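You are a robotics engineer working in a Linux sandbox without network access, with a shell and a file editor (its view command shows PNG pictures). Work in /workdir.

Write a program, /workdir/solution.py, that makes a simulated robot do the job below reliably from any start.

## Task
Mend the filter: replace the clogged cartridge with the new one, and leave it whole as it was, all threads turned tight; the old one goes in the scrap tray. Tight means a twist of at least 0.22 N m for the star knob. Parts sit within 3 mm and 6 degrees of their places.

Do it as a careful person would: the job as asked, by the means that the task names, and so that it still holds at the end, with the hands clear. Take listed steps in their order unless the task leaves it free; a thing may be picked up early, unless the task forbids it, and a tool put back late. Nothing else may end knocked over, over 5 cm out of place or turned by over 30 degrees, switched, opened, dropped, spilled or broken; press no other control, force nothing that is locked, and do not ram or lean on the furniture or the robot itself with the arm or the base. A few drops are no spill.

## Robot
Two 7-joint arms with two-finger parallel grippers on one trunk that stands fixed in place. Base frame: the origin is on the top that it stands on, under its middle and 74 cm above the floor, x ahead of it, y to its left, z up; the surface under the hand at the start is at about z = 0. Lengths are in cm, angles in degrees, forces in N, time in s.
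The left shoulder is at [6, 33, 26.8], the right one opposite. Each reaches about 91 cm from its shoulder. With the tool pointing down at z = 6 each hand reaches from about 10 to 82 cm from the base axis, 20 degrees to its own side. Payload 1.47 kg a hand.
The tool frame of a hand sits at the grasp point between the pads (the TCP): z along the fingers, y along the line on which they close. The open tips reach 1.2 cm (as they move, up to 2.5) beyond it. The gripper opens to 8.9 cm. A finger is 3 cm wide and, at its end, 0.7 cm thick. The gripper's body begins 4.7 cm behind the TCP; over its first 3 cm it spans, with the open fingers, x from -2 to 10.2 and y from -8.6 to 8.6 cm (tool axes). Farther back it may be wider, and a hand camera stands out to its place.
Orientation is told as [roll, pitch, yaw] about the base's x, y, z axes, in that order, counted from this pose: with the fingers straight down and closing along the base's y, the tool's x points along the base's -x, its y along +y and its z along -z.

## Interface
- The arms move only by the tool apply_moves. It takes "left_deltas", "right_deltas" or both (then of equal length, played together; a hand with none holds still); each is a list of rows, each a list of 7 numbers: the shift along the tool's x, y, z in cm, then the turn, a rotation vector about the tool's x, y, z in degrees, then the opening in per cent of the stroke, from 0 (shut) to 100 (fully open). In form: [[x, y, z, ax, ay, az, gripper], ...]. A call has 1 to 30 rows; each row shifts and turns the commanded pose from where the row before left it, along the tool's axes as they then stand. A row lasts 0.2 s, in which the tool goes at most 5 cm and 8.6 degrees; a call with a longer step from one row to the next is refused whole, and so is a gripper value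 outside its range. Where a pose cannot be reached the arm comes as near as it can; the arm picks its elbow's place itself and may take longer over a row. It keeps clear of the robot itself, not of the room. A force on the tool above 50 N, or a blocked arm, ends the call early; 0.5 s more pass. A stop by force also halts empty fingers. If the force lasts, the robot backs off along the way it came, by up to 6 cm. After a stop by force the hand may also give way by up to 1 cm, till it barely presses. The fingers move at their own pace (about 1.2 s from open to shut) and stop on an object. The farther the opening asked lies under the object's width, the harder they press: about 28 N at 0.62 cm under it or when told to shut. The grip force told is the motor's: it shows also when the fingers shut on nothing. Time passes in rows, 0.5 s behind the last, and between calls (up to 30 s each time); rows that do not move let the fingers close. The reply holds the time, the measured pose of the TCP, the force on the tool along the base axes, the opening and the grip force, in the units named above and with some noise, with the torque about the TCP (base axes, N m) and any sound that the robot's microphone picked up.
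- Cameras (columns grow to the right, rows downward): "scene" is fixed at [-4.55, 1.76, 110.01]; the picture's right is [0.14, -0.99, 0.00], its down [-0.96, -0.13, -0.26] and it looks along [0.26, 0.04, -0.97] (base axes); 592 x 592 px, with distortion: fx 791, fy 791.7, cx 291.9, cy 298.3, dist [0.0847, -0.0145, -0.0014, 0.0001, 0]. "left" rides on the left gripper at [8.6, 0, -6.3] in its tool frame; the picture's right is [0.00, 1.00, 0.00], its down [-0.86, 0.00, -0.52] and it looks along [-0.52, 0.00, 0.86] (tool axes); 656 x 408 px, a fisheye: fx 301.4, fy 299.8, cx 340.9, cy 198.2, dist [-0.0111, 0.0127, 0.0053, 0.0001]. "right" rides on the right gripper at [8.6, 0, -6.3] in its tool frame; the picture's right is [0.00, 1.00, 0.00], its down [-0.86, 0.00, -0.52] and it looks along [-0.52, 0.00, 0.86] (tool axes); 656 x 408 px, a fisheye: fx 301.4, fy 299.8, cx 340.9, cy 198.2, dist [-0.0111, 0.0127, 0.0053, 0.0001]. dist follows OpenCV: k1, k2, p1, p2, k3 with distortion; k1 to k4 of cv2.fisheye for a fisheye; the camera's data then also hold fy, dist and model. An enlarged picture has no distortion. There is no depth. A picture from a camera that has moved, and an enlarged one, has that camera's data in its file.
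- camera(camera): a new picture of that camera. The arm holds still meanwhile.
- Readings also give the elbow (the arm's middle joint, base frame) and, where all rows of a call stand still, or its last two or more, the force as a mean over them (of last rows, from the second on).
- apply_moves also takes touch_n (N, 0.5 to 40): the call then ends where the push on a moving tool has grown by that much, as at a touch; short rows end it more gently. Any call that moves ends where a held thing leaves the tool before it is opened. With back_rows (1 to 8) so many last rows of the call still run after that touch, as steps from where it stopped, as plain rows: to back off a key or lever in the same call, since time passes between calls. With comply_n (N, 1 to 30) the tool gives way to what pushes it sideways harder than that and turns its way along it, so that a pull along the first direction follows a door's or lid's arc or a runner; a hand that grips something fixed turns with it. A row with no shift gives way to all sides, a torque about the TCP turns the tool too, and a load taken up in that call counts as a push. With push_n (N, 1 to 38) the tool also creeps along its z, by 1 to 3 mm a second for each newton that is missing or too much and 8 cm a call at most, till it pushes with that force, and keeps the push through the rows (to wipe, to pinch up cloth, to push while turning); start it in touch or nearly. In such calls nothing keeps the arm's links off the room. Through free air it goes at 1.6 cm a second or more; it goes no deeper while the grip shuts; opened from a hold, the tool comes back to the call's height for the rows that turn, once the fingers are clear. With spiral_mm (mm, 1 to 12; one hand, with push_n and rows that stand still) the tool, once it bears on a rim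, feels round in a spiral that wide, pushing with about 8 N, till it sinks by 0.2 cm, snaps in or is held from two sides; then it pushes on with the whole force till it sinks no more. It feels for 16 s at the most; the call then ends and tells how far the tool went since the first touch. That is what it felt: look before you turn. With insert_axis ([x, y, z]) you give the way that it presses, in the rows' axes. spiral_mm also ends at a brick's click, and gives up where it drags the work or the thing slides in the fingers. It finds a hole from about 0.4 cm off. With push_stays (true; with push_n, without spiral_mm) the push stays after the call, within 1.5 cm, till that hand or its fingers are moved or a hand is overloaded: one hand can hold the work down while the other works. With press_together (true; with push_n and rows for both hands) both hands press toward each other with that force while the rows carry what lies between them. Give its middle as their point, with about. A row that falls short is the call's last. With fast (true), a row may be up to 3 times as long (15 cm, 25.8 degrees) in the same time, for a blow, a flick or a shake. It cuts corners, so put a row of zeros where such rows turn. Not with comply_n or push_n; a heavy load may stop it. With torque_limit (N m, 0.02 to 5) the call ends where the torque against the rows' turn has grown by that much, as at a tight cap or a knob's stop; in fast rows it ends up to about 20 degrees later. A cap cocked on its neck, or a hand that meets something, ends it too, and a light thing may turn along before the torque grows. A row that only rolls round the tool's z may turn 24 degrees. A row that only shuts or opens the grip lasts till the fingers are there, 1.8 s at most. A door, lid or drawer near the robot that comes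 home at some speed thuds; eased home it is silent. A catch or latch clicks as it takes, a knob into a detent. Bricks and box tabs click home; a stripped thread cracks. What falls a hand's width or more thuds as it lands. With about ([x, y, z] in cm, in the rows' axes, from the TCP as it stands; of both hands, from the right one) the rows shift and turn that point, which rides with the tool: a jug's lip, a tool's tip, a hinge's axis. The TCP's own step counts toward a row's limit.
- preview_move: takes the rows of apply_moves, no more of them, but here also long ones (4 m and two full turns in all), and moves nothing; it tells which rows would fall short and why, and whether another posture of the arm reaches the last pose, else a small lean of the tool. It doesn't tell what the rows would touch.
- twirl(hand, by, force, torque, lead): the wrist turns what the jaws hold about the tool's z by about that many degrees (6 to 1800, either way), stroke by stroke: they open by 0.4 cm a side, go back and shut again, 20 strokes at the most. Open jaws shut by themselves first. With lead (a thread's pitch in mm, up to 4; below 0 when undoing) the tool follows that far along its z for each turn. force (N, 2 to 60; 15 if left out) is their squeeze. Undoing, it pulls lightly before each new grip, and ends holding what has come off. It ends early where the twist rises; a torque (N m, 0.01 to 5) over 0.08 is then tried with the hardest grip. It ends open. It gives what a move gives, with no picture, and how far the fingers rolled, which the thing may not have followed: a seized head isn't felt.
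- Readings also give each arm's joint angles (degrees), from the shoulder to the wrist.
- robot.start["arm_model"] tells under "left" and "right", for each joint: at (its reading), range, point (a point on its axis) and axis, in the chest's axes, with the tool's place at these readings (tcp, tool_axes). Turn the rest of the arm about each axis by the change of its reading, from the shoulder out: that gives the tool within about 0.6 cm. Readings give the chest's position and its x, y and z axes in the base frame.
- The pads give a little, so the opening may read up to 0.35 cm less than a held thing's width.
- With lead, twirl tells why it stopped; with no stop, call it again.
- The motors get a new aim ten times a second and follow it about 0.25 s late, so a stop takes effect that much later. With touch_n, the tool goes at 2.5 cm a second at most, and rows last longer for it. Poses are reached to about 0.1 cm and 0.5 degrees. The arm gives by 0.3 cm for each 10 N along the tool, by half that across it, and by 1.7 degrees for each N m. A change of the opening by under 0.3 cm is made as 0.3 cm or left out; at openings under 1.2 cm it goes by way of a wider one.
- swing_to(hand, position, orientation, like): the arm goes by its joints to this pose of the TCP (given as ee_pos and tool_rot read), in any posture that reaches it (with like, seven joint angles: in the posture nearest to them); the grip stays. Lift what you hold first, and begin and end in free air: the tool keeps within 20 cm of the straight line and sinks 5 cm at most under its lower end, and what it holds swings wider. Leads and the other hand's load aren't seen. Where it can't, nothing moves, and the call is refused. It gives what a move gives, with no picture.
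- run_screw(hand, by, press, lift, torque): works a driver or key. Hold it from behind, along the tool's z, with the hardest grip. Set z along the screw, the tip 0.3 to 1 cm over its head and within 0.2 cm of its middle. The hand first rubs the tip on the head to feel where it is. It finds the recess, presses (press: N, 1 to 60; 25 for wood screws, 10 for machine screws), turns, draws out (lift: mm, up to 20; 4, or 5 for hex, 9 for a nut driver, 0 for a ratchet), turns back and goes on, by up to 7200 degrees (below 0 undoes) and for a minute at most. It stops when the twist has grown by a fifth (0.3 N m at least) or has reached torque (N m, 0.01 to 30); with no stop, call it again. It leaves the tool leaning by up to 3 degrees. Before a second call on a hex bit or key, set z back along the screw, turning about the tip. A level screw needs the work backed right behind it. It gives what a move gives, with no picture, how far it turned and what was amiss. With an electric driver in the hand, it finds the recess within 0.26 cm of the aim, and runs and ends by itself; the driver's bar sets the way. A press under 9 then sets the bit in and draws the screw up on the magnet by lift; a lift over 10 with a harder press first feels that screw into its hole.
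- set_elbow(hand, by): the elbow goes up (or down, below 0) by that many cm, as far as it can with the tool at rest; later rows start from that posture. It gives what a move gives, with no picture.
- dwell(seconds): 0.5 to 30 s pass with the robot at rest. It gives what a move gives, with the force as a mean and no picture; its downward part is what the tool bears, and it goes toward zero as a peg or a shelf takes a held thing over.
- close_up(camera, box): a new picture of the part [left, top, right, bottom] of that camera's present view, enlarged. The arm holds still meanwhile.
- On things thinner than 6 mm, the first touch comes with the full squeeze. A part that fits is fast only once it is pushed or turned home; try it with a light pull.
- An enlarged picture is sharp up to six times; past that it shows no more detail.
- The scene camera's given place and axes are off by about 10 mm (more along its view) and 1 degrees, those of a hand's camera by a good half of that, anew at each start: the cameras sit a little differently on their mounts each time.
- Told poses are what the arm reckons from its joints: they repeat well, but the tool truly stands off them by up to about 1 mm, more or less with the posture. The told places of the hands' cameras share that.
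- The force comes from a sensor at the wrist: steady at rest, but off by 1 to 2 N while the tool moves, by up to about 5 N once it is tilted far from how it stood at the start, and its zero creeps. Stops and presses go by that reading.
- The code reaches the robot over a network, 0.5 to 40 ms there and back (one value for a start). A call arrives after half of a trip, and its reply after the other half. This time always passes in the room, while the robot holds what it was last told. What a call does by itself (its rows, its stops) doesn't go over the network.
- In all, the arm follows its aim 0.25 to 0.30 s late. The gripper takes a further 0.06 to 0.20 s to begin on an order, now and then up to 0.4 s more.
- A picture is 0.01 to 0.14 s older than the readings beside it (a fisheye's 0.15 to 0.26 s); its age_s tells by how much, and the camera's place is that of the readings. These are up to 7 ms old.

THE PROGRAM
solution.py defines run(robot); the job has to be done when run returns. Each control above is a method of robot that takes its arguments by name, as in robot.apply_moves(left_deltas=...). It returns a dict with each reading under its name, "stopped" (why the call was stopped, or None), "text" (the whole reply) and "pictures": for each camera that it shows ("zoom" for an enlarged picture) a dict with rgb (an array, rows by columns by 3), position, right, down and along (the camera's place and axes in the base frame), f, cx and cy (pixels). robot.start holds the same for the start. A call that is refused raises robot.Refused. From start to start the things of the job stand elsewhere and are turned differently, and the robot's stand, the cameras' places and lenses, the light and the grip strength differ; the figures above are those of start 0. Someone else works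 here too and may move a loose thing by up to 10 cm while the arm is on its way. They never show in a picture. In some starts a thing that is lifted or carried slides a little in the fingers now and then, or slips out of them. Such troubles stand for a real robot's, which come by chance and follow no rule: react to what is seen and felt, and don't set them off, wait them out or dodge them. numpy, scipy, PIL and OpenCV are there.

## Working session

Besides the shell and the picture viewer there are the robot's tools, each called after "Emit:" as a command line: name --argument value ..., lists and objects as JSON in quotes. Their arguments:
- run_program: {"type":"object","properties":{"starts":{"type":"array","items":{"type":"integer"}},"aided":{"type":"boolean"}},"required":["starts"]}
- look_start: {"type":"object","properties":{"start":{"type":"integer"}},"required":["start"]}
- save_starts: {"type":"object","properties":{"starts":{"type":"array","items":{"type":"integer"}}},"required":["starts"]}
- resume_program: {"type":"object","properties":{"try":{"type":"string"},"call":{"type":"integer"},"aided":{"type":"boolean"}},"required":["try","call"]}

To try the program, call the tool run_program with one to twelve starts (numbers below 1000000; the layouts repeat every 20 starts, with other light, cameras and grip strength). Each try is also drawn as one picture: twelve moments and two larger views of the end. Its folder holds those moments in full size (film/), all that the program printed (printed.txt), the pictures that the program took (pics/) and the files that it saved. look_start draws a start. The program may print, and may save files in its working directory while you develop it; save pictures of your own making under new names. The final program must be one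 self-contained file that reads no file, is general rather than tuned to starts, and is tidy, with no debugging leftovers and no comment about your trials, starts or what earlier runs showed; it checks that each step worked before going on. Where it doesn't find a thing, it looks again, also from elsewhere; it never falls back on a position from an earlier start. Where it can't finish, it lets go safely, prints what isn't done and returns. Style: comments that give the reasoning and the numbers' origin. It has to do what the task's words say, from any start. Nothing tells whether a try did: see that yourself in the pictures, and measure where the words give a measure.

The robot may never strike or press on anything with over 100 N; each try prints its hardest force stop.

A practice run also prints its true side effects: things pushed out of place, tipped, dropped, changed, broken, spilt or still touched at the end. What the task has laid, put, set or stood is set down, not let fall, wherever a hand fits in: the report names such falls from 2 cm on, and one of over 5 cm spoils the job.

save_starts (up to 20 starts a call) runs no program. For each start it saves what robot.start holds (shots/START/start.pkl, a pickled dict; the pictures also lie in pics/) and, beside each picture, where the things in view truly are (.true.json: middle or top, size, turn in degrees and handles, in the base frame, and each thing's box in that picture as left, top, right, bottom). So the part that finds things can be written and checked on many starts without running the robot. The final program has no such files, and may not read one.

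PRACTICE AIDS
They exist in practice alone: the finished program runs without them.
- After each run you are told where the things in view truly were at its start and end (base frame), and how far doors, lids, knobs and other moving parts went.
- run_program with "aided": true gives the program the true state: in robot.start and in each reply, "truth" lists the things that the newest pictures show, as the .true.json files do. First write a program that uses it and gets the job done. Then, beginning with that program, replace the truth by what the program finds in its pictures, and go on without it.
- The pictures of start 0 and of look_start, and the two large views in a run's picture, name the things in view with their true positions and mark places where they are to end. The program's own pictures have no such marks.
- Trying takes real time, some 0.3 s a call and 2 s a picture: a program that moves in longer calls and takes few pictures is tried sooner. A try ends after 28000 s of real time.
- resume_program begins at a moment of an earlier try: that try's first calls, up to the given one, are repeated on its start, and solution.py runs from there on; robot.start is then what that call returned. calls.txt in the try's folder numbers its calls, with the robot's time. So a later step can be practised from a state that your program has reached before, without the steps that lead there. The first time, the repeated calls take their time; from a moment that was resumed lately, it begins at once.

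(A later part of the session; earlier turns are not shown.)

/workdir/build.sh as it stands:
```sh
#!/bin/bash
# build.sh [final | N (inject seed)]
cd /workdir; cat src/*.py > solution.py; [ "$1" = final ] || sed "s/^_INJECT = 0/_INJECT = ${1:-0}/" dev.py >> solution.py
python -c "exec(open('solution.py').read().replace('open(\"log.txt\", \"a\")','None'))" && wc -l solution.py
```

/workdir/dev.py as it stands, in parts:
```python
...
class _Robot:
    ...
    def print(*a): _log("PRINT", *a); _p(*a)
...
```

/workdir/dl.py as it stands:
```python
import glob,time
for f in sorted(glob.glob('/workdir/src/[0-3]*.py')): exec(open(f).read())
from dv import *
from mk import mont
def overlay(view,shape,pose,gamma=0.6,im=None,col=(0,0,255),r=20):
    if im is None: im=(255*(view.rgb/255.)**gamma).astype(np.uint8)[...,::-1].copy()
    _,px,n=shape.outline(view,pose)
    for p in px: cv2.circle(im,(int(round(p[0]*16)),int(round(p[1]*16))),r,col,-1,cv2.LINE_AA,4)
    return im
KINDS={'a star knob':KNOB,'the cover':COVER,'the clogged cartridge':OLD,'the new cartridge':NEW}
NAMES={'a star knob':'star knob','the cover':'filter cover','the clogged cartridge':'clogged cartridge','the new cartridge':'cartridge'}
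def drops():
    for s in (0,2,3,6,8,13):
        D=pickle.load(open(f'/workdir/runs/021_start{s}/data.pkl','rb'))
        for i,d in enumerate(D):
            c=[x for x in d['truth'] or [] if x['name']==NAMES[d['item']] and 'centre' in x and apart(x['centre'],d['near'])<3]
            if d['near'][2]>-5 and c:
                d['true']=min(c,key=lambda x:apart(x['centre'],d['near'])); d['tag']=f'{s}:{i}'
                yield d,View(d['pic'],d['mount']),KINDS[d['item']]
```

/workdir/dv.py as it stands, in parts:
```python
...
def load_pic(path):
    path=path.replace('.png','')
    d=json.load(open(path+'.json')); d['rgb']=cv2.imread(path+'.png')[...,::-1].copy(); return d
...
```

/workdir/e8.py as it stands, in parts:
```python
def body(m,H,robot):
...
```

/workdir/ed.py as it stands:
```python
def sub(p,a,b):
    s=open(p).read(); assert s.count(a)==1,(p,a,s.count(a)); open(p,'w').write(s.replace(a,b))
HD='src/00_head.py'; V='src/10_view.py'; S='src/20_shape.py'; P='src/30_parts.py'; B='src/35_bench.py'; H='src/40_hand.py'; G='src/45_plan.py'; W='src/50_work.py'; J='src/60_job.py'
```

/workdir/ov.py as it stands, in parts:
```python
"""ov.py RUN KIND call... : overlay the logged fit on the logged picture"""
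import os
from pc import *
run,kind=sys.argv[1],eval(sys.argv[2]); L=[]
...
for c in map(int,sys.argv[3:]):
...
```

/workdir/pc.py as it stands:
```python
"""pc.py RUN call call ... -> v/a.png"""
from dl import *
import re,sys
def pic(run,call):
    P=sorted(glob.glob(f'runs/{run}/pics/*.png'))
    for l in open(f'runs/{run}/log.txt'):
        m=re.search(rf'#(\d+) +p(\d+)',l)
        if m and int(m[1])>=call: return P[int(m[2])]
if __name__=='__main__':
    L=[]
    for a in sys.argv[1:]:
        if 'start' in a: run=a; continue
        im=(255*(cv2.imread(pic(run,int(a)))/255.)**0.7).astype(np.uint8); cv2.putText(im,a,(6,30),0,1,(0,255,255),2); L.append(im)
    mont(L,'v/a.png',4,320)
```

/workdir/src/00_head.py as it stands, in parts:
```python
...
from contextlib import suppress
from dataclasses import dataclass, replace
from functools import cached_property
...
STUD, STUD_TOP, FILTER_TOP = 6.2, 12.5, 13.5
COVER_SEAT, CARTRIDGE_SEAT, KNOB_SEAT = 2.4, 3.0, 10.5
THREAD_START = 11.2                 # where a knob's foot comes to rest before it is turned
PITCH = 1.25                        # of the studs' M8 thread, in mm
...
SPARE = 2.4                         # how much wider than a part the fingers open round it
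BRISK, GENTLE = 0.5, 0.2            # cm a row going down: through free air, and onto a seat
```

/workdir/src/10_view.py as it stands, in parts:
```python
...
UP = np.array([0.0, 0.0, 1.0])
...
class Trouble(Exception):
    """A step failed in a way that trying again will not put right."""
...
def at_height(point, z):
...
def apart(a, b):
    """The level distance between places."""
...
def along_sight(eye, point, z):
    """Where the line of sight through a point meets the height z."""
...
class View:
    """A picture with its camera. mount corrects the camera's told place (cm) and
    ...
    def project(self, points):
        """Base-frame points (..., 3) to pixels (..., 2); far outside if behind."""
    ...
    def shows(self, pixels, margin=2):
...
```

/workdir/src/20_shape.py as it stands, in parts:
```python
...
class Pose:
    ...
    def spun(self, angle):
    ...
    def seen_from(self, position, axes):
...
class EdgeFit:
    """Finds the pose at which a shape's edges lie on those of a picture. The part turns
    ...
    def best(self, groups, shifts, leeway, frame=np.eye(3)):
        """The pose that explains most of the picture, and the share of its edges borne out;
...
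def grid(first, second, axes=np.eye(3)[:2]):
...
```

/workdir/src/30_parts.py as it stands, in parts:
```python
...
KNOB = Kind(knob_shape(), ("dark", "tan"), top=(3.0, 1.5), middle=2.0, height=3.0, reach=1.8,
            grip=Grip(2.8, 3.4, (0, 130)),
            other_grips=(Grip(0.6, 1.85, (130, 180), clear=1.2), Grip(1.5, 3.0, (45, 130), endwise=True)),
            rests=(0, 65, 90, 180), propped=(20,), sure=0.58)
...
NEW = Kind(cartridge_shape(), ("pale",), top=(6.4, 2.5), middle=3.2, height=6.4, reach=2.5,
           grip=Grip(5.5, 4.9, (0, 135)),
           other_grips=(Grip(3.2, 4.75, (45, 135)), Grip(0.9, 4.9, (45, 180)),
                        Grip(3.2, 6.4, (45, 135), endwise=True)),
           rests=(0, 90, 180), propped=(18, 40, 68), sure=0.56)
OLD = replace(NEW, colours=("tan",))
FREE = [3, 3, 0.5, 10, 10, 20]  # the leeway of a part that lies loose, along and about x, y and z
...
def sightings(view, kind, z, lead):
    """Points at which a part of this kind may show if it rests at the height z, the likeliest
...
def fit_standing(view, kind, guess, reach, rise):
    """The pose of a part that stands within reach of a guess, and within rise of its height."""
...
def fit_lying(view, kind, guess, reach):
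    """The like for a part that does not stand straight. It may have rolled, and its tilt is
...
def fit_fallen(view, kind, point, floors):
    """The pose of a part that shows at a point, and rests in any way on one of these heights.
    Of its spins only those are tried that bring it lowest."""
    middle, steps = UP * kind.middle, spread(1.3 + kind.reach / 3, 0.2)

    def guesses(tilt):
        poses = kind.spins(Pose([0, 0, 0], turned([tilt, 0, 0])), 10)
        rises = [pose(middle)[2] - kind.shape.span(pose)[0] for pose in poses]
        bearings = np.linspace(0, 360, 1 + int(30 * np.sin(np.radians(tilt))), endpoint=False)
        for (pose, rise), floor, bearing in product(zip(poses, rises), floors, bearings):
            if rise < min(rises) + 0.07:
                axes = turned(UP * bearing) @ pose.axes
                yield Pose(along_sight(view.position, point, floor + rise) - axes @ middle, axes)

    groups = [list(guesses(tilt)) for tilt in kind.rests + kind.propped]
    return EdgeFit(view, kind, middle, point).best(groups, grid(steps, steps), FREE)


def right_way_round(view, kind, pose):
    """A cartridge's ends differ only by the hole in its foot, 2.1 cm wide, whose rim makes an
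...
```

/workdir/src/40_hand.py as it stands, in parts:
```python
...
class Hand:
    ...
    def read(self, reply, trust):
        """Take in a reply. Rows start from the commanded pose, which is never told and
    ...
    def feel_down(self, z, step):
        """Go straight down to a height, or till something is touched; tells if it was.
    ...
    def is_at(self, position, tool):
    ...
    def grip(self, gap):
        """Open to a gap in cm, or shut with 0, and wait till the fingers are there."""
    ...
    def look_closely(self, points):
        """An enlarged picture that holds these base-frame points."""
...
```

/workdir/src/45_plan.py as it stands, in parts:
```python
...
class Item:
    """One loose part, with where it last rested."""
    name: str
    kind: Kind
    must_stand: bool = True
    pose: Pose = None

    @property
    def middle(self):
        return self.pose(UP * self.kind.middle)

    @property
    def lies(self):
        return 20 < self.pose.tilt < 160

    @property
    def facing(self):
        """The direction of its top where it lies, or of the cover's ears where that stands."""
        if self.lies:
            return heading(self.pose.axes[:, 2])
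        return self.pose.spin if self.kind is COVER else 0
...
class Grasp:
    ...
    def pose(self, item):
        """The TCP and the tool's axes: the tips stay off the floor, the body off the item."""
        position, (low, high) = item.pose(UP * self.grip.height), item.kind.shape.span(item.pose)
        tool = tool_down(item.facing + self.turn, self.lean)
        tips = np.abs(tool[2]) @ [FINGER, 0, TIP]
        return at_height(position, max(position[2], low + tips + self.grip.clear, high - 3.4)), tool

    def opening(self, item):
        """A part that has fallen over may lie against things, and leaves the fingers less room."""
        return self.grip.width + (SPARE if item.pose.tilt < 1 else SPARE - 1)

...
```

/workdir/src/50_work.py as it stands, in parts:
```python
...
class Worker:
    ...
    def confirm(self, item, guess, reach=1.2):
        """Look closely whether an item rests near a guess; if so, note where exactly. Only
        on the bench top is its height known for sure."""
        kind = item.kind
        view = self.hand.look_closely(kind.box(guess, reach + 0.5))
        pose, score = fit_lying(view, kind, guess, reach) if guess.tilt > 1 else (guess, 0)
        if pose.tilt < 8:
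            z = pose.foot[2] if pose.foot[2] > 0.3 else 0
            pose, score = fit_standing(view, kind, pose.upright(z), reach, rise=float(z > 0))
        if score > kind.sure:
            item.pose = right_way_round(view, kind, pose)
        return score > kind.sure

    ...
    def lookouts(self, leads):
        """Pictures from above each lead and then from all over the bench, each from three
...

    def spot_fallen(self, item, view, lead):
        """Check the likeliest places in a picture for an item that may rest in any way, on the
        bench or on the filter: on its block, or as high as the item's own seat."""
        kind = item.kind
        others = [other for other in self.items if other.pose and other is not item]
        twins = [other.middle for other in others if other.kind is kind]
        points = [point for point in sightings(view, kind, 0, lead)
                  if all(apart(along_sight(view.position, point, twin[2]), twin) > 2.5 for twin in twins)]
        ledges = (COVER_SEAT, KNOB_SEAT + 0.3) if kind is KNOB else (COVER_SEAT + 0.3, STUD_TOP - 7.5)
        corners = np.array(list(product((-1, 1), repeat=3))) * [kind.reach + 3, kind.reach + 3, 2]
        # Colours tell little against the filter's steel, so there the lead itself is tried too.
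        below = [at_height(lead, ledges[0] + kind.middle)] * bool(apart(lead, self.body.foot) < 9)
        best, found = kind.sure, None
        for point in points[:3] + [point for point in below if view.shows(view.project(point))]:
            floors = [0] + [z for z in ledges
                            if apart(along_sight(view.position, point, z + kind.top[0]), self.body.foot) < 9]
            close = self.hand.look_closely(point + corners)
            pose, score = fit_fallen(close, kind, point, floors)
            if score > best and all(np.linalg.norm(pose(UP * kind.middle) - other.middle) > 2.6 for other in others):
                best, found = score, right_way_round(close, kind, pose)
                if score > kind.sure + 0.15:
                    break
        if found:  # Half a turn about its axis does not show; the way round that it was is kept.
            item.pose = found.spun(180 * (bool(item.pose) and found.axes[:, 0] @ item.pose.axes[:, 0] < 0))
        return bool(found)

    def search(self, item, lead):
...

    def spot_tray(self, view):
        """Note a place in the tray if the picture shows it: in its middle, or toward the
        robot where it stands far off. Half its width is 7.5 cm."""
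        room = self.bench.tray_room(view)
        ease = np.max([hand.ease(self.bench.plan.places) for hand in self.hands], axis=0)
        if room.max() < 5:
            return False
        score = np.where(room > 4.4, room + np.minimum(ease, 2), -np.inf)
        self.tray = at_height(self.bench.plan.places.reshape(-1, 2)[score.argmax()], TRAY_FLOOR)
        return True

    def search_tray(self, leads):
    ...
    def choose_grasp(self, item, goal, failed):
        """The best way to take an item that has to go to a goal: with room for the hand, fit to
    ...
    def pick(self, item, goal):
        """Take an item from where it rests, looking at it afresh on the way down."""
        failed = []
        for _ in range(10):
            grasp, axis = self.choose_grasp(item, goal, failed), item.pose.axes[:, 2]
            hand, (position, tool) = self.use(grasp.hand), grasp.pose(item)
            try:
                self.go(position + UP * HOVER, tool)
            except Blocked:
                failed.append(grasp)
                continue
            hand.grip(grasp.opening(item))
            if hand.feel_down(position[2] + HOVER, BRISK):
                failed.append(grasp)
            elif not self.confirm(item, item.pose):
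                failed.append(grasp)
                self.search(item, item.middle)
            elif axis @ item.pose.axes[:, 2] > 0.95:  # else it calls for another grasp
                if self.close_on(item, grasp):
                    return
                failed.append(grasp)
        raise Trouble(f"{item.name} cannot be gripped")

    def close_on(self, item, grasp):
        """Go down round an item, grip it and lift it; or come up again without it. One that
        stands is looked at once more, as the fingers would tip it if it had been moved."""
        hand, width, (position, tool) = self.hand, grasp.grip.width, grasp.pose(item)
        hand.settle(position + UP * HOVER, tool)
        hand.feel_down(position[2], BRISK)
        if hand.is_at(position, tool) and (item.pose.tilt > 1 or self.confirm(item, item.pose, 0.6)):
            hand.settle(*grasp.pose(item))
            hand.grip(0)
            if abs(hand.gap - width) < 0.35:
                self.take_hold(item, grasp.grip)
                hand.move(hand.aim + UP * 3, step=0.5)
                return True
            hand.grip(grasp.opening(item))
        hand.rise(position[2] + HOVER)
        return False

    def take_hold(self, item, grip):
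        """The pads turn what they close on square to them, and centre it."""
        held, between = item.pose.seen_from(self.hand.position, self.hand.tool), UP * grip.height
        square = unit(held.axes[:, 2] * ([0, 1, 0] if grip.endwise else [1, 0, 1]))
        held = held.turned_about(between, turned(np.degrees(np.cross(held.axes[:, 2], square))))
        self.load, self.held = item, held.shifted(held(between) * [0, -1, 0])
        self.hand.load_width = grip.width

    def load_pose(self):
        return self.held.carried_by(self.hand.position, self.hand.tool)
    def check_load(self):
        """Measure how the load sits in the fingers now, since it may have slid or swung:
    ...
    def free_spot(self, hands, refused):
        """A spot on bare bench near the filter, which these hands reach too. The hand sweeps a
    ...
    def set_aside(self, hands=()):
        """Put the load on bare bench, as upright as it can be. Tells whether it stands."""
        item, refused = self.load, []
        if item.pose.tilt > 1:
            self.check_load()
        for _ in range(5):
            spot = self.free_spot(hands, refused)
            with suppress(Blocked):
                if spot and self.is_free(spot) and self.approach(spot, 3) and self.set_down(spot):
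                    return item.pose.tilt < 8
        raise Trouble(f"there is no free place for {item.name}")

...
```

View /workdir/v/a.png

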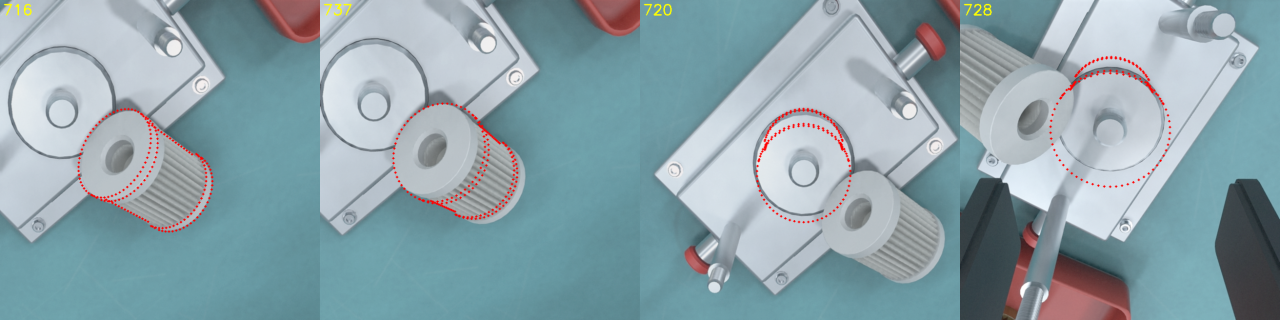

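```bash
cd /workdir && python - <<'E'
from ed import *
sub(P,"propped=(18, 40, 68)","propped=(18, 36, 54, 72)")
sub(P,'''    return EdgeFit(view, kind, middle, point).best(groups, grid(steps, steps), FREE)
''','''    pose, _ = EdgeFit(view, kind, middle, point).best(groups, grid(steps, steps), FREE)
    return fit_lying(view, kind, pose, 0.45)
''')
sub(W,'''        kind = item.kind
        others = [other for other in self.items if other.pose and other is not item]
        twins = [other.middle for other in others if other.kind is kind]
''','''        kind = item.kind
        twins = [other.middle for other in self.items if other.kind is kind and other is not item]
''')
sub(W,'''            if score > best and all(np.linalg.norm(pose(UP * kind.middle) - other.middle) > 2.6 for other in others):
''','''            score -= 0.1 * sum(np.linalg.norm(pose(UP * kind.middle) - place) < 2 for place in item.not_at)
            if score > best and self.is_possible(item, pose):
''')
sub(W,'''    def spot_fallen(''','''    def is_possible(self, item, pose):
        """Whether an item at a pose is clear of the bench, the filter's block and the other items."""
        points = pose.seen_from(self.body.foot, self.body.axes)(item.kind.shape.edges[:, 0])
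        sunk = np.maximum(-points[:, 2], (BLOCK - np.abs(points)).min(1)).max()
        return sunk < 0.8 and all(np.linalg.norm(pose(UP * item.kind.middle) - other.middle) > 2.6
                                  for other in self.items if other.pose and other is not item)

    def spot_fallen(''')
sub(W,'''                failed.append(grasp)
                self.search(item, item.middle)''','''                failed.append(grasp)
                item.not_at.append(item.middle)
                self.search(item, item.middle)''')
sub(W,'''        self.hand.load_width = grip.width
''','''        self.hand.load_width = grip.width
        item.not_at.clear()
''')
sub(G,'''    pose: Pose = None
''','''    pose: Pose = None
    not_at: list = field(default_factory=list)  # where a close look did not find it
''')
sub(HD,"from dataclasses import dataclass, replace","from dataclasses import dataclass, field, replace")
sub(HD,'''THREAD_START = 11.2''','''BLOCK = np.array([7.5, 4.0, COVER_SEAT])  # half the length and width of its body, and its top
THREAD_START = 11.2''')
E
cat > t11.py <<'E'
from pc import *
run='031_start7'; st=pickle.load(open(sorted(glob.glob(f'runs/{run}/state_7*.pkl'))[0],'rb'))
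for c in (716,737,758,791,809):
    v=View(load_pic(pic(run,c)),st['mount']['left']); t=time.time()
    p,s=fit_fallen(v,NEW,np.array([23.,11,5]),[0,2.7,5]); p=right_way_round(v,NEW,p); print(c,round(s,2),round(p.tilt),(p(UP*3.2)-[22.9,10.7,3.8]).round(2),round(time.time()-t,1))
E
python t11.py; python t8.py; python t4.py zoom; ./rc 031_start7 1,300 140 | grep -A12 "STOP.*N" | head -30;  ./rc 031_start7 1,300 140 | grep -A12 "INJECT the clog"
```

```text
716 0.66 127 [0.46 0.03 1.13] 3.9
737 0.73 130 [0.38 0.03 1.02] 3.8
758 0.68 126 [0.48 0.07 1.09] 3.9
791 0.74 126 [0.24 0.11 0.54] 3.9
809 0.68 130 [0.41 0.02 1.03] 3.8
392 0.6 24 [ 0.37 -0.38  1.87] 3.8
394 0.61 19 [0.21 0.17 0.88] 3.7
415 0.61 18 [0.3  0.21 0.01] 3.9
417 0.59 18 [0.3  0.15 0.14] 3.7
452 0.73 11 [ 0.25  1.1  -0.58] 3.7
464 0.55 19 [ 0.36 -0.23  0.76] 3.8
501 0.71 19 [-0.23  0.12 -0.23] 3.9
513 0.68 18 [-0.05 -0.05  0.37] 3.8
3:13 ar knob score 0.00 fill 0.00 tilt 0/180 err [-0.47 -0.46  0.  ] low 0.00 t 0.2
3:25 clogged ca score 0.96 fill 0.00 tilt 19/0 err [0.85 0.69 0.07] low -0.56 t 1.8
6:27 clogged ca score 0.87 fill 0.00 tilt 179/0 err [ 0.    0.09 -0.03] low 0.05 t 2.1
13:25 clogged ca score 0.95 fill 0.00 tilt 11/0 err [-0.2  -0.33  0.02] low -0.40 t 1.8
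13:27 clogged ca score 0.95 fill 0.00 tilt 17/0 err [0.79 0.49 0.06] low -0.53 t 1.8
#359 STOP apply_moves stopped in row 9 (left hand): the force on the tool passed its limit at 50 N (the readings are from after the stop)
#360 close False 
#360 cg G(left h2.8 turn 0 lean 30) 
#368 fl (P[28.88, 21.89, 0.43] tilt 75.4 spin -90, 0.58) TRUE clogge off [-0.12, 8.43, -5.39] tilt 0
#368 search(second, [29.06, 20.23, 1.93])
#375 ff[0] -> (P[21.89, 42.93, 3.13] tilt 177.5 spin 40, 0.84) TRUE star k off [0.06, 0.19, 0.13] tilt 180
#375 cg G(left h0.6 turn 180 lean -25) 
#383 fl (P[21.69, 42.88, 2.86] tilt 177.3 spin 41, 0.67) TRUE star k off [-0.18, 0.09, -0.14] tilt 180
#389 close False 
#389 cg G(left h0.6 turn 140 lean -25) 
#397 fl (P[21.82, 42.88, 2.99] tilt 177.7 spin 40, 0.77) TRUE star k off [-0.03, 0.11, -0.01] tilt 180
#403 close False 
#403 cg G(left h0.6 turn 220 lean -15) 
--
#899 STOP apply_moves stopped in row 1 (left hand): the force on the tool passed its limit at 50 N (the readings are from after the stop)
#903 close False 
#903 !! pick Trouble the new cartridge cannot be gripped
#903 PRINT Stopped: the new cartridge cannot be gripped. Not done: seat the new cartridge; put the cover on; screw the second knob on; screw
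#606 INJECT the clogged cartridge
#606 SOUND heard: thud
#608 search(clogged, [30.95, -8.99, 19.45])
#616 ff[0] -> (P[30.6, -9.62, -0.0] tilt 2.3 spin 20, 0.83) TRUE clogge off [-0.2, -0.35, -0.41] tilt 0
#616 cg G(right h5.5 turn 220 lean 0) 
#623 fl (P[30.64, -9.52, 0.31] tilt 2.0 spin -171, 0.81) TRUE clogge off [-0.18, -0.24, -0.1] tilt 0
#633 close True 
#662 set_down -> True 
#665 is_in_tray([30.0, -7.89, 3.64]) -> True 
#665 cg G(left h5.5 turn 220 lean 0) 
#673 search(new, [24.01, 44.85, 3.2])
#679 ff[0] -> (P[26.31, 46.13, 0.06] tilt 0.1 spin -4, 0.96) TRUE cartri off [0.01, 0.03, 0.06] tilt 0
#679 cg G(left h5.5 turn 180 lean 0) 
```

```bash
cd /workdir && ./lg 031_start7 150 | cut -c8- | awk -F'#' '$2+0>=255 && $2+0<=470' | grep -vE "free_spot|swing|elbow|fit_standing" | sed 's/choose_grasp([^)]*)[^>]*>/cg/; s/  */ /g' | cut -c1-125 | head -64
```

```text
#261 p48 fd(13.40, 0.50) -> False [29.0, 5.94, 13.45] gap 4.95
#265 p48 twirl(-1800, torque=0.80) -> [28.98, 5.83, 13.85] gap 5.05 rolled -960.0
#266 p48 twirl(-1800, torque=0.80) -> [28.95, 5.81, 14.25] gap 5.05 rolled -720.0
#267 p48 twirl(-1800, torque=0.80) -> it has come off its thread and is still held [28.92, 5.84, 15.03] gap 3.35 rolled -540.
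#267 p48 set_aside()
#275 p50 fh 0.83 
#275 p50 check_load() -> True held P[-0.03, -0.07, 3.21] tilt 179.6 spin 119 lean -0.1 gap 3.35
#278 p50 INJECT the second knob
#278 p50 !! fd Slipped 
#278 p50 !! set_aside Slipped 
#280 p50 search(second, [36.03, 27.88, 6.24])
#286 p52 fit_fallen([33.0, 23.6, 3.0], (0)) -> (P[32.32, 23.34, 2.98] tilt 179.1 spin -31, 0.84) TRUE star k off [-0.0, 0.15,
#286 p52 pick(second, [28.93, 11.9, 0.0])
#286 p52 cg G(left h0.6 turn 260 lean -25) 
#291 p52 fd(11.55, 0.50) -> False [32.27, 23.37, 11.62] gap 3.27
#293 p53 fl (P[32.31, 23.29, 2.98] tilt 178.6 spin -31, 0.77) TRUE star k off [0.01, 0.05, -0.02] tilt 180
#295 p53 fd(4.04, 0.50) -> False [32.29, 23.33, 4.01] gap 3.27
#302 p53 close_on(second, G(left h0.6 turn 260 lean -25)) -> False 
#302 p53 cg G(left h0.6 turn 220 lean -25) 
#308 p53 fd(11.54, 0.50) -> False [32.31, 23.16, 11.55] gap 3.27
#310 p54 fl (P[30.57, 21.55, 2.68] tilt 164.1 spin -27, 0.37) TRUE star k off [-1.31, -1.3, -7.87] tilt 179
#310 p54 search(second, [32.31, 23.24, 0.98])
#316 p56 fit_fallen([25.4, 43.2, 3.0], (0)) -> (P[23.77, 44.54, 2.19] tilt 175.7 spin -16, 0.58) TRUE cartri off [-0.31, -0.0
#318 p57 fit_fallen([30.6, 14.4, 3.0], (0, 2.40, 10.80)) -> (P[30.38, 12.98, 0.67] tilt 60.7 spin 117, 0.40) TRUE clogge off 
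#320 p58 fit_fallen([29.8, 20.4, 3.0], (0, 2.40)) -> (P[28.27, 19.93, -0.84] tilt 21.7 spin 62, 0.54) TRUE clogge off [-0.47,
#326 p60 fit_fallen([30.6, 20.4, 3.0], (0)) -> (P[28.97, 22.06, 1.06] tilt 72.5 spin -90, 0.61) TRUE clogge off [-0.03, 8.63,
#328 p61 fit_fallen([31.0, 13.6, 3.0], (0, 2.40, 10.80)) -> (P[32.97, 12.35, 1.13] tilt 88.7 spin 180, 0.55) TRUE clogge off 
#330 p62 fit_fallen([39.8, 8.4, 3.0], (0, 10.80)) -> (P[35.78, 13.88, 14.03] tilt 85.3 spin 19, 0.35) TRUE filter off [8.19, 
#330 p62 cg G(left h2.8 turn 0 lean
#333 p62 SOUND heard: thud, thud
#335 p62 fd(10.42, 0.50) -> False [29.04, 19.31, 10.3] gap 4.75
#337 p63 fl (P[29.12, 21.93, 0.82] tilt 68.1 spin -90, 0.64) TRUE clogge off [0.11, 8.54, -4.82] tilt 0
#342 p63 fd(2.84, 0.50) -> True [29.12, 19.32, 7.05] gap 4.75
#343 p63 close_on(second, G(left h2.8 turn 0 lean 15)) -> False 
#343 p63 choose_grasp(second, [28.93, 11.9, 0.0], (G(left h0.6 turn 260 lean -25), G(left h0.6 turn 220 lean -25), G(left h2.
#349 p63 fd(10.34, 0.50) -> True [29.23, 20.48, 13.95] gap 4.35
#349 p63 choose_grasp(second, [28.93, 11.9, 0.0], (G(left h0.6 turn 260 lean -25), G(left h0.6 turn 220 lean -25), G(left h2.
#355 p63 fd(10.04, 0.50) -> False [29.1, 19.36, 9.94] gap 4.75
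#357 p64 fl (P[29.0, 21.93, 0.88] tilt 58.3 spin -88, 0.60) TRUE clogge off [0.05, 8.65, -4.53] tilt 0
#359 p64 STOP apply_moves stopped in row 9 (left hand): the force on the tool passed its limit at 50 N (the readings are from
#359 p64 fd(2.69, 0.50) -> True [29.08, 19.53, 6.83] gap 4.75
#360 p64 close_on(second, G(left h2.8 turn 0 lean 0)) -> False 
#360 p64 choose_grasp(second, [28.93, 11.9, 0.0], (G(left h0.6 turn 260 lean -25), G(left h0.6 turn 220 lean -25), G(left h2.
#366 p64 fd(10.61, 0.50) -> False [29.19, 19.48, 10.56] gap 4.75
#368 p65 fl (P[28.88, 21.89, 0.43] tilt 75.4 spin -90, 0.58) TRUE clogge off [-0.12, 8.43, -5.39] tilt 0
#368 p65 search(second, [29.06, 20.23, 1.93])
#375 p67 fit_fallen([23.0, 42.0, 3.0], (0)) -> (P[21.89, 42.93, 3.13] tilt 177.5 spin 40, 0.84) TRUE star k off [0.06, 0.19, 
#375 p67 choose_grasp(second, [28.93, 11.9, 0.0], (G(left h0.6 turn 260 lean -25), G(left h0.6 turn 220 lean -25), G(left h2.
#381 p67 fd(11.65, 0.50) -> False [21.9, 42.95, 11.65] gap 3.27
#383 p68 fl (P[21.69, 42.88, 2.86] tilt 177.3 spin 41, 0.67) TRUE star k off [-0.18, 0.09, -0.14] tilt 180
#388 p68 fd(3.88, 0.50) -> True [21.63, 42.89, 5.49] gap 3.27
#389 p68 close_on(second, G(left h0.6 turn 180 lean -25)) -> False 
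#389 p68 choose_grasp(second, [28.93, 11.9, 0.0], (G(left h0.6 turn 260 lean -25), G(left h0.6 turn 220 lean -25), G(left h2.
#395 p68 fd(11.38, 0.50) -> False [21.76, 42.84, 11.4] gap 3.27
#397 p69 fl (P[21.82, 42.88, 2.99] tilt 177.7 spin 40, 0.77) TRUE star k off [-0.03, 0.11, -0.01] tilt 180
#402 p69 fd(4.02, 0.50) -> True [21.83, 42.85, 4.97] gap 3.27
#403 p69 close_on(second, G(left h0.6 turn 140 lean -25)) -> False 
#403 p69 choose_grasp(second, [28.93, 11.9, 0.0], (G(left h0.6 turn 260 lean -25), G(left h0.6 turn 220 lean -25), G(left h2.
#409 p69 fd(11.42, 0.50) -> False [21.85, 42.93, 11.46] gap 3.27
#411 p70 fl (P[21.92, 43.03, 3.16] tilt 177.6 spin 40, 0.54) TRUE star k off [0.07, 0.19, 0.16] tilt 180
#411 p70 search(second, [21.76, 42.92, 0.99])
#417 p72 fit_fallen([22.2, 43.6, 3.0], (0)) -> (P[21.76, 42.99, 2.99] tilt 178.8 spin -20, 0.82) TRUE star k off [-0.07, 0.17
#417 p72 choose_grasp(second, [28.93, 11.9, 0.0], (G(left h0.6 turn 260 lean -25), G(left h0.6 turn 220 lean -25), G(left h2.
#421 p72 fd(11.46, 0.50) -> False [21.9, 43.01, 11.4] gap 3.27
```

```bash
cd /workdir && python - <<'E'
from ed import *
sub(G,'''        return at_height(position, max(position[2], low + tips + self.grip.clear, high - 3.4)), tool
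''','''        z = max(position[2], low + tips + self.grip.clear, high - 3.4)
        return along_sight(position, position + tool[:, 2], z), tool
''')
sub(P,"clear=1.2)","clear=1.45)")
s=open(W).read()
a=s.index("    def spot_fallen("); b=s.index("    def spot_tray(")
s=s[:a]+'''    def fallen_poses(self, item, view, lead):
        """Scored poses at the likeliest places in a picture for an item that may rest in any way,
        on the bench or on the filter: on its block, or as high as the item's own seat."""
        kind = item.kind
        twins = [other.middle for other in self.items if other.kind is kind and other is not item]
        points = [point for point in sightings(view, kind, 0, lead)
                  if all(apart(along_sight(view.position, point, twin[2]), twin) > 2.5 for twin in twins)][:3]
        ledges = (COVER_SEAT, KNOB_SEAT + 0.3) if kind is KNOB else (COVER_SEAT + 0.3, STUD_TOP - 7.5)
        if apart(lead, self.body.foot) < 9:  # colours tell little against the filter's steel
            points.append(at_height(lead, ledges[0] + kind.middle))
        corners = np.array(list(product((-1, 1), repeat=3))) * [kind.reach + 3, kind.reach + 3, 2]
        for point in filter(lambda point: view.shows(view.project(point)), points):
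            floors = [0] + [z for z in ledges
                            if apart(along_sight(view.position, point, z + kind.top[0]), self.body.foot) < 9]
            close = self.hand.look_closely(point + corners)
            pose, score = fit_fallen(close, kind, point, floors)
            if self.is_possible(item, pose):
                let_down = sum(np.linalg.norm(pose(UP * kind.middle) - place) < 2 for place in item.not_at)
                yield score - 0.1 * let_down, right_way_round(close, kind, pose)

    def search(self, item, lead):
        """Find an item anew. A poor fit is believed only when more looks have shown no better."""
        best = 0, None
        for looks, view in enumerate(self.lookouts([lead])):
            for fit in self.fallen_poses(item, view, lead):
                score, pose = best = max(best, fit, key=lambda one: one[0])
                if score > item.kind.sure + max(0, 0.15 - looks / 100):
                    # Half a turn about its axis does not show; the way round that it was is kept.
                    item.pose = pose.spun(180 * (bool(item.pose) and pose.axes[:, 0] @ item.pose.axes[:, 0] < 0))
                    return
        raise Trouble(f"{item.name} is nowhere to be seen")

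'''+s[b:]
open(W,'w').write(s)
sub(W,'''        hand.feel_down(position[2], BRISK)
        if hand.is_at(position, tool) and (item.pose.tilt > 1 or self.confirm(item, item.pose, 0.6)):''','''        hand.feel_down(position[2], BRISK if item.stands else GENTLE)
        if hand.is_at(position, tool) and (not item.stands or self.confirm(item, item.pose, 0.6)):''')
sub(W,'''                return True
            hand.grip(grasp.opening(item))''','''                return True
            hand.grip(max(grasp.opening(item), hand.gap + 1.4))''')
sub(G,'''    @property
    def lies(self):''','''    @property
    def stands(self):
        return self.pose.tilt < 1

    @property
    def lies(self):''')
sub(G,"(SPARE if item.pose.tilt < 1 else SPARE - 1)","(SPARE if item.stands else SPARE - 1)")
sub(W,"        if item.pose.tilt > 1:\n            self.check_load()","        if not item.stands:\n            self.check_load()")
E
./build.sh 2
```

```text
1767 solution.py
```

Emit:
run_program --starts '[7,8,12,13]' --aided true

```text
start 7: the program ran to its end; ended at 1332 s after 606 calls; force stops 0; side effects: rinse clogged was dropped, not set down; picture: runs/032_start7/film.png
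truly, at the start (base frame, cm): cartridge middle [24.0, 44.7, 3.2], turned -17.0 degrees; filter cover middle [29.0, 12.0, 7.7], turned -90.0 degrees; star knob middle [29.0, 18.2, 12.0], turned -90.0 degrees; star knob middle [29.0, 5.8, 12.0], turned -90.0 degrees; clogged cartridge middle [29.0, 12.0, 6.2], turned -90.0 degrees; scrap tray top [30.3, -7.6, 0.4], turned -87.0 degrees; scrap tray middle [30.3, -7.6, 1.5], turned -87.0 degrees; leaflet middle [61.5, 21.0, 13.3], turned -85.0 degrees
truly, at the end (base frame, cm): cartridge middle [51.7, 60.0, 3.2], turned -69.0 degrees; filter cover middle [38.0, 29.9, 5.3], turned -5.0 degrees; star knob middle [46.8, 71.7, 1.5], turned 178.0 degrees; star knob middle [57.2, 55.6, 1.5], turned -22.0 degrees; clogged cartridge middle [30.2, -8.4, 2.9], turned 74.0 degrees; scrap tray top [30.3, -7.6, 0.4], turned -87.0 degrees; white strainer block middle [25.5, -80.5, 0.7], turned -90.0 degrees
Stopped: there is no free place for the new cartridge. Not done: seat the new cartridge; put the cover on; screw the second knob on; screw the first knob on; turn both knobs tight.

start 8: the program ran to its end; ended at 1871 s after 717 calls; force stops 0; side effects: none; picture: runs/032_start8/film.png
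truly, at the start (base frame, cm): cartridge middle [29.8, 33.4, 3.2], turned -90.0 degrees; filter cover middle [24.0, 7.0, 7.7], turned -90.0 degrees; star knob middle [24.0, 13.2, 12.0], turned -90.0 degrees; star knob middle [24.0, 0.8, 12.0], turned -90.0 degrees; clogged cartridge middle [24.0, 7.0, 6.2], turned -90.0 degrees; scrap tray top [24.7, -20.9, 0.4], turned -121.0 degrees; leaflet middle [59.4, -3.3, 13.3], turned -91.0 degrees; scrap tray middle [24.7, -20.9, 1.5], turned -121.0 degrees
truly, at the end (base frame, cm): cartridge middle [24.0, 7.0, 6.2], turned 179.0 degrees; filter cover middle [24.0, 6.9, 7.7], turned -90.0 degrees; star knob middle [24.0, 13.2, 12.0], turned -28.0 degrees; star knob middle [24.0, 0.8, 12.0], turned 138.0 degrees; clogged cartridge middle [25.1, -20.1, 3.6], turned -120.0 degrees; scrap tray top [24.7, -20.9, 0.4], turned -121.0 degrees; white strainer block middle [20.5, -85.5, 0.7], turned -90.0 degrees

start 12: the program ran to its end; ended at 1654 s after 604 calls; force stops 0; side effects: none; picture: runs/032_start12/film.png
truly, at the start (base frame, cm): cartridge middle [24.9, 25.0, 3.2], turned -70.0 degrees; filter cover middle [29.0, 2.0, 7.7], turned -90.0 degrees; star knob middle [29.0, 8.2, 12.0], turned -90.0 degrees; star knob middle [29.0, -4.2, 12.0], turned -90.0 degrees; clogged cartridge middle [29.0, 2.0, 6.2], turned -90.0 degrees; scrap tray top [28.2, -21.2, 0.4], turned -63.0 degrees; leaflet middle [56.6, 0.9, 13.3], turned -75.0 degrees; scrap tray middle [28.2, -21.2, 1.5], turned -63.0 degrees
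truly, at the end (base frame, cm): cartridge middle [29.0, 2.0, 6.2], turned -140.0 degrees; filter cover middle [29.0, 2.0, 7.7], turned -90.0 degrees; star knob middle [29.0, 8.2, 12.0], turned 95.0 degrees; star knob middle [29.0, -4.2, 12.0], turned 104.0 degrees; clogged cartridge middle [28.1, -21.8, 3.6], turned -126.0 degrees; scrap tray top [28.2, -21.2, 0.4], turned -63.0 degrees

start 13: the program ran to its end; ended at 2330 s after 856 calls; force stops 0; side effects: none; picture: runs/032_start13/film.png
truly, at the start (base frame, cm): cartridge middle [33.2, 26.9, 3.2], turned 146.0 degrees; filter cover middle [29.0, 12.0, 7.7], turned -90.0 degrees; star knob middle [29.0, 18.2, 12.0], turned -90.0 degrees; star knob middle [29.0, 5.8, 12.0], turned -90.0 degrees; clogged cartridge middle [29.0, 12.0, 6.2], turned -90.0 degrees; scrap tray top [19.7, -14.3, 0.4], turned -96.0 degrees; leaflet middle [53.5, 4.2, 13.3], turned -94.0 degrees
truly, at the end (base frame, cm): cartridge middle [33.2, 27.6, 3.2], turned 146.0 degrees; white strainer block middle [25.5, -80.5, 0.7], turned -90.0 degrees
Stopped: the second knob cannot be gripped. Not done: take the second knob off; take the cover off; put the clogged cartridge in the tray; seat the new cartridge; put the cover on; screw the second knob on; screw the first knob on; turn both knobs tight.
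```

```bash
cd /workdir && cat > tl <<'E'
#!/bin/bash
# tl RUN from to [lines]
/workdir/lg $1 400 | cut -c8- | awk -F'#' -v a=$2 -v b=$3 '$2+0>=a && $2+0<=b' | grep -vE "${5:-elbow|^#[0-9]+ +p[0-9]+ +(fh|pick\(|set_aside\(|set_down\(|lower\(|let_go\()}" | sed 's/choose_grasp(.*) -> G/cg /; s/free_spot(.*) -> S/free /; s/fit_fallen(\(\[[^]]*\]\), (\([^)]*\))) ->/ff\1/; s/fit_standing([^)]*) ->/fs/; s/close_on(.*) ->/close/; s/ p[0-9]* / /; s/  */ /g' | cut -c1-135 | head -${4:-50}
E
chmod +x tl; ./tl 032_start7 560 606; echo; ./rc 032_start13 1,300 125 | grep -v " fl " | awk '/INJECT the second/{f=1} f' | head -34
```

```text
#564 free ([41.0, 72.0, 0.0] yaw -132 tilt 0 most 65) 
#567 free ([54.0, 53.0, 0.0] yaw -157 tilt 0 most 65) 
#571 free ([49.0, 70.0, 0.0] yaw -139 tilt 0 most 65) 
#575 free ([55.0, 62.0, 0.0] yaw -149 tilt 0 most 65) 
#579 !! set_aside Trouble there is no free place for the new cartridge
#579 !! fit_load Trouble there is no free place for the new cartridge
#579 !! fit_part Trouble there is no free place for the new cartridge
#579 PRINT Stopped: there is no free place for the new cartridge. Not done: seat the new cartridge; put the cover on; screw the second 
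#581 check_load() -> True held P[-4.82, -0.04, 4.18] tilt 124.7 spin 0 lean 55.3 gap 4.88
#581 free ([50.0, 62.0, 0.0] yaw -147 tilt 0 most 65) 
#585 free ([41.0, 72.0, 0.0] yaw -132 tilt 0 most 65) 
#588 free ([54.0, 53.0, 0.0] yaw -157 tilt 0 most 65) 
#592 free ([49.0, 70.0, 0.0] yaw -139 tilt 0 most 65) 
#595 free ([55.0, 62.0, 0.0] yaw -149 tilt 0 most 65) 
#599 !! set_aside Trouble there is no free place for the new cartridge
#601 fd(0, 0.50) -> True [54.29, 61.55, 6.83] gap 4.88
#604 park(left)
#606 swing([14.27, 63.9, 38.0], tool(-105)) [14.26, 63.89, 38.07] gap 7.35
#606 END cpu 54.31992787

#261 INJECT the second knob
#261 SOUND heard: thud, thud
#263 search(second, [31.01, 20.54, 22.96])
#270 ff[0] -> (P[33.67, 24.38, 1.76] tilt 90.4 spin 6, 0.79) TRUE star k off [-0.04, 0.04, 0.15] tilt 90
#270 cg G(left h2.8 turn 180 lean 0) 
#279 close False 
#279 cg G(left h2.8 turn 180 lean 15) 
#292 close False 
#292 cg G(left h1.5 turn 270 lean -15) 
#300 search(second, [35.72, 24.58, 1.69])
#306 ff[0] -> (P[33.7, 24.42, 1.62] tilt 89.2 spin 5, 0.77) TRUE star k off [-0.0, 0.06, 0.04] tilt 90
#308 ff[0] -> (P[13.26, 47.37, -2.88] tilt 90.3 spin -125, 0.44) TRUE cartri off [-20.8, 18.54, -6.09] tilt 0
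#310 ff[0] -> (P[5.93, 17.01, -2.02] tilt 89.9 spin 95, 0.56) TRUE clogge off [-23.21, 6.51, -8.22] tilt 0
#316 ff[0] -> (P[33.77, 24.53, 1.7] tilt 90.2 spin 5, 0.61) TRUE star k off [0.06, 0.16, 0.09] tilt 90
#318 ff[0, 2.40, 10.80] -> (P[30.25, 10.92, -2.03] tilt 21.8 spin 73, 0.45) TRUE clogge off [1.41, -0.54, -6.84] tilt 0
#320 ff[0] -> (P[29.05, 22.31, 1.57] tilt 72.1 spin -90, 0.64) TRUE star k off [-6.15, -3.62, 0.43] tilt 90
#327 ff[0] -> (P[33.72, 24.57, 1.28] tilt 89.6 spin 6, 0.73) TRUE star k off [0.02, 0.22, -0.31] tilt 90
#329 ff[0] -> (P[50.75, 58.25, -5.48] tilt 89.9 spin 155, 0.55) TRUE star k off [-7.61, 12.88, -6.98] tilt 0
#331 ff[0] -> (P[61.03, 33.3, 3.41] tilt 91.2 spin -71, 0.47) TRUE star k off [4.52, -14.12, 1.88] tilt 0
#337 ff[0] -> (P[33.67, 24.36, 1.75] tilt 90.0 spin 6, 0.74) TRUE star k off [-0.04, 0.02, 0.15] tilt 90
#339 ff[0] -> (P[21.89, 40.06, -0.42] tilt 89.8 spin -145, 0.42) TRUE cartri off [-12.54, 11.6, -3.62] tilt 0
#341 ff[0] -> (P[3.52, 15.56, -0.17] tilt 90.1 spin 76, 0.53) TRUE clogge off [-25.11, 5.01, -6.37] tilt 0
#347 ff[0] -> (P[33.71, 24.46, 1.81] tilt 91.2 spin 7, 0.83) TRUE star k off [0.0, 0.13, 0.18] tilt 90
#347 cg G(left h2.8 turn 0 lean 30) 
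#358 close False 
#358 cg G(left h1.5 turn 270 lean 0) 
#367 search(second, [35.72, 24.63, 1.57])
#373 ff[0] -> (P[33.74, 24.4, 1.7] tilt 89.2 spin 5, 0.76) TRUE star k off [0.04, 0.04, 0.12] tilt 90
#375 ff[0] -> (P[14.15, 46.69, -0.57] tilt 90.1 spin -125, 0.45) TRUE cartri off [-19.92, 17.86, -3.77] tilt 0
#377 ff[0] -> (P[5.54, 17.11, -1.31] tilt 89.9 spin 95, 0.57) TRUE clogge off [-23.59, 6.6, -7.51] tilt 0
#382 ff[0] -> (P[33.75, 24.53, 1.63] tilt 90.5 spin 5, 0.61) TRUE star k off [0.04, 0.17, 0.01] tilt 90
#384 ff[0, 2.40, 10.80] -> (P[30.23, 11.76, -1.79] tilt 9.1 spin 23, 0.49) TRUE clogge off [1.44, -0.14, -6.51] tilt 0
#386 ff[0] -> (P[28.96, 22.3, 1.47] tilt 72.3 spin -90, 0.65) TRUE star k off [-6.23, -3.63, 0.32] tilt 90
#393 ff[0] -> (P[33.72, 24.54, 1.36] tilt 89.5 spin 6, 0.74) TRUE star k off [0.02, 0.19, -0.23] tilt 90
```

```bash
cd /workdir && ./tl 032_start13 270 300; python ov.py 032_start13 KNOB 270 276 320 300; cp v/a.png v/b.png; python pc.py 032_start7 564 567 571; python - <<'E'
import cv2,numpy as np
a,b=cv2.imread('/workdir/v/a.png'),cv2.imread('/workdir/v/b.png'); w=max(a.shape[1],b.shape[1])
cv2.imwrite('/workdir/v/a.png',np.vstack([np.pad(x,((0,0),(0,w-x.shape[1]),(0,0))) for x in (b,a)]))
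E
```

```text
#270 fl (P[33.67, 24.38, 1.76] tilt 90.4 spin 6, 0.79) TRUE star k off [-0.04, 0.04, 0.15] tilt 90
#270 ff[35.0, 24.8, 3.0] (P[33.67, 24.38, 1.76] tilt 90.4 spin 6, 0.79) TRUE star k off [-0.04, 0.04, 0.15] tilt 90
#270 cg (left h2.8 turn 180 lean 0) 
#274 fd(10.20, 0.50) -> False [36.39, 24.73, 10.26] gap 4.8
#276 fl (P[33.73, 24.39, 1.7] tilt 89.8 spin 6, 0.82) TRUE star k off [0.02, 0.03, 0.1] tilt 90
#278 fd(2.58, 0.20) -> True [36.55, 24.66, 8.76] gap 4.8
#279 close False 
#279 cg (left h2.8 turn 180 lean 15) 
#284 fd(10.39, 0.50) -> False [36.08, 24.62, 10.31] gap 4.8
#286 fl (P[33.73, 24.4, 1.66] tilt 89.4 spin 5, 0.79) TRUE star k off [0.03, 0.03, 0.08] tilt 90
#291 fd(2.86, 0.20) -> True [36.25, 24.65, 9.07] gap 4.8
#292 close False 
#292 cg (left h1.5 turn 270 lean -15) 
#298 fd(10.36, 0.50) -> False [35.17, 24.93, 10.43] gap 4.39
#300 fl (P[33.71, 24.36, 1.56] tilt 89.8 spin 6, 0.37) TRUE star k off [0.01, 0.01, -0.03] tilt 90
#300 search(second, [35.72, 24.58, 1.69])
```

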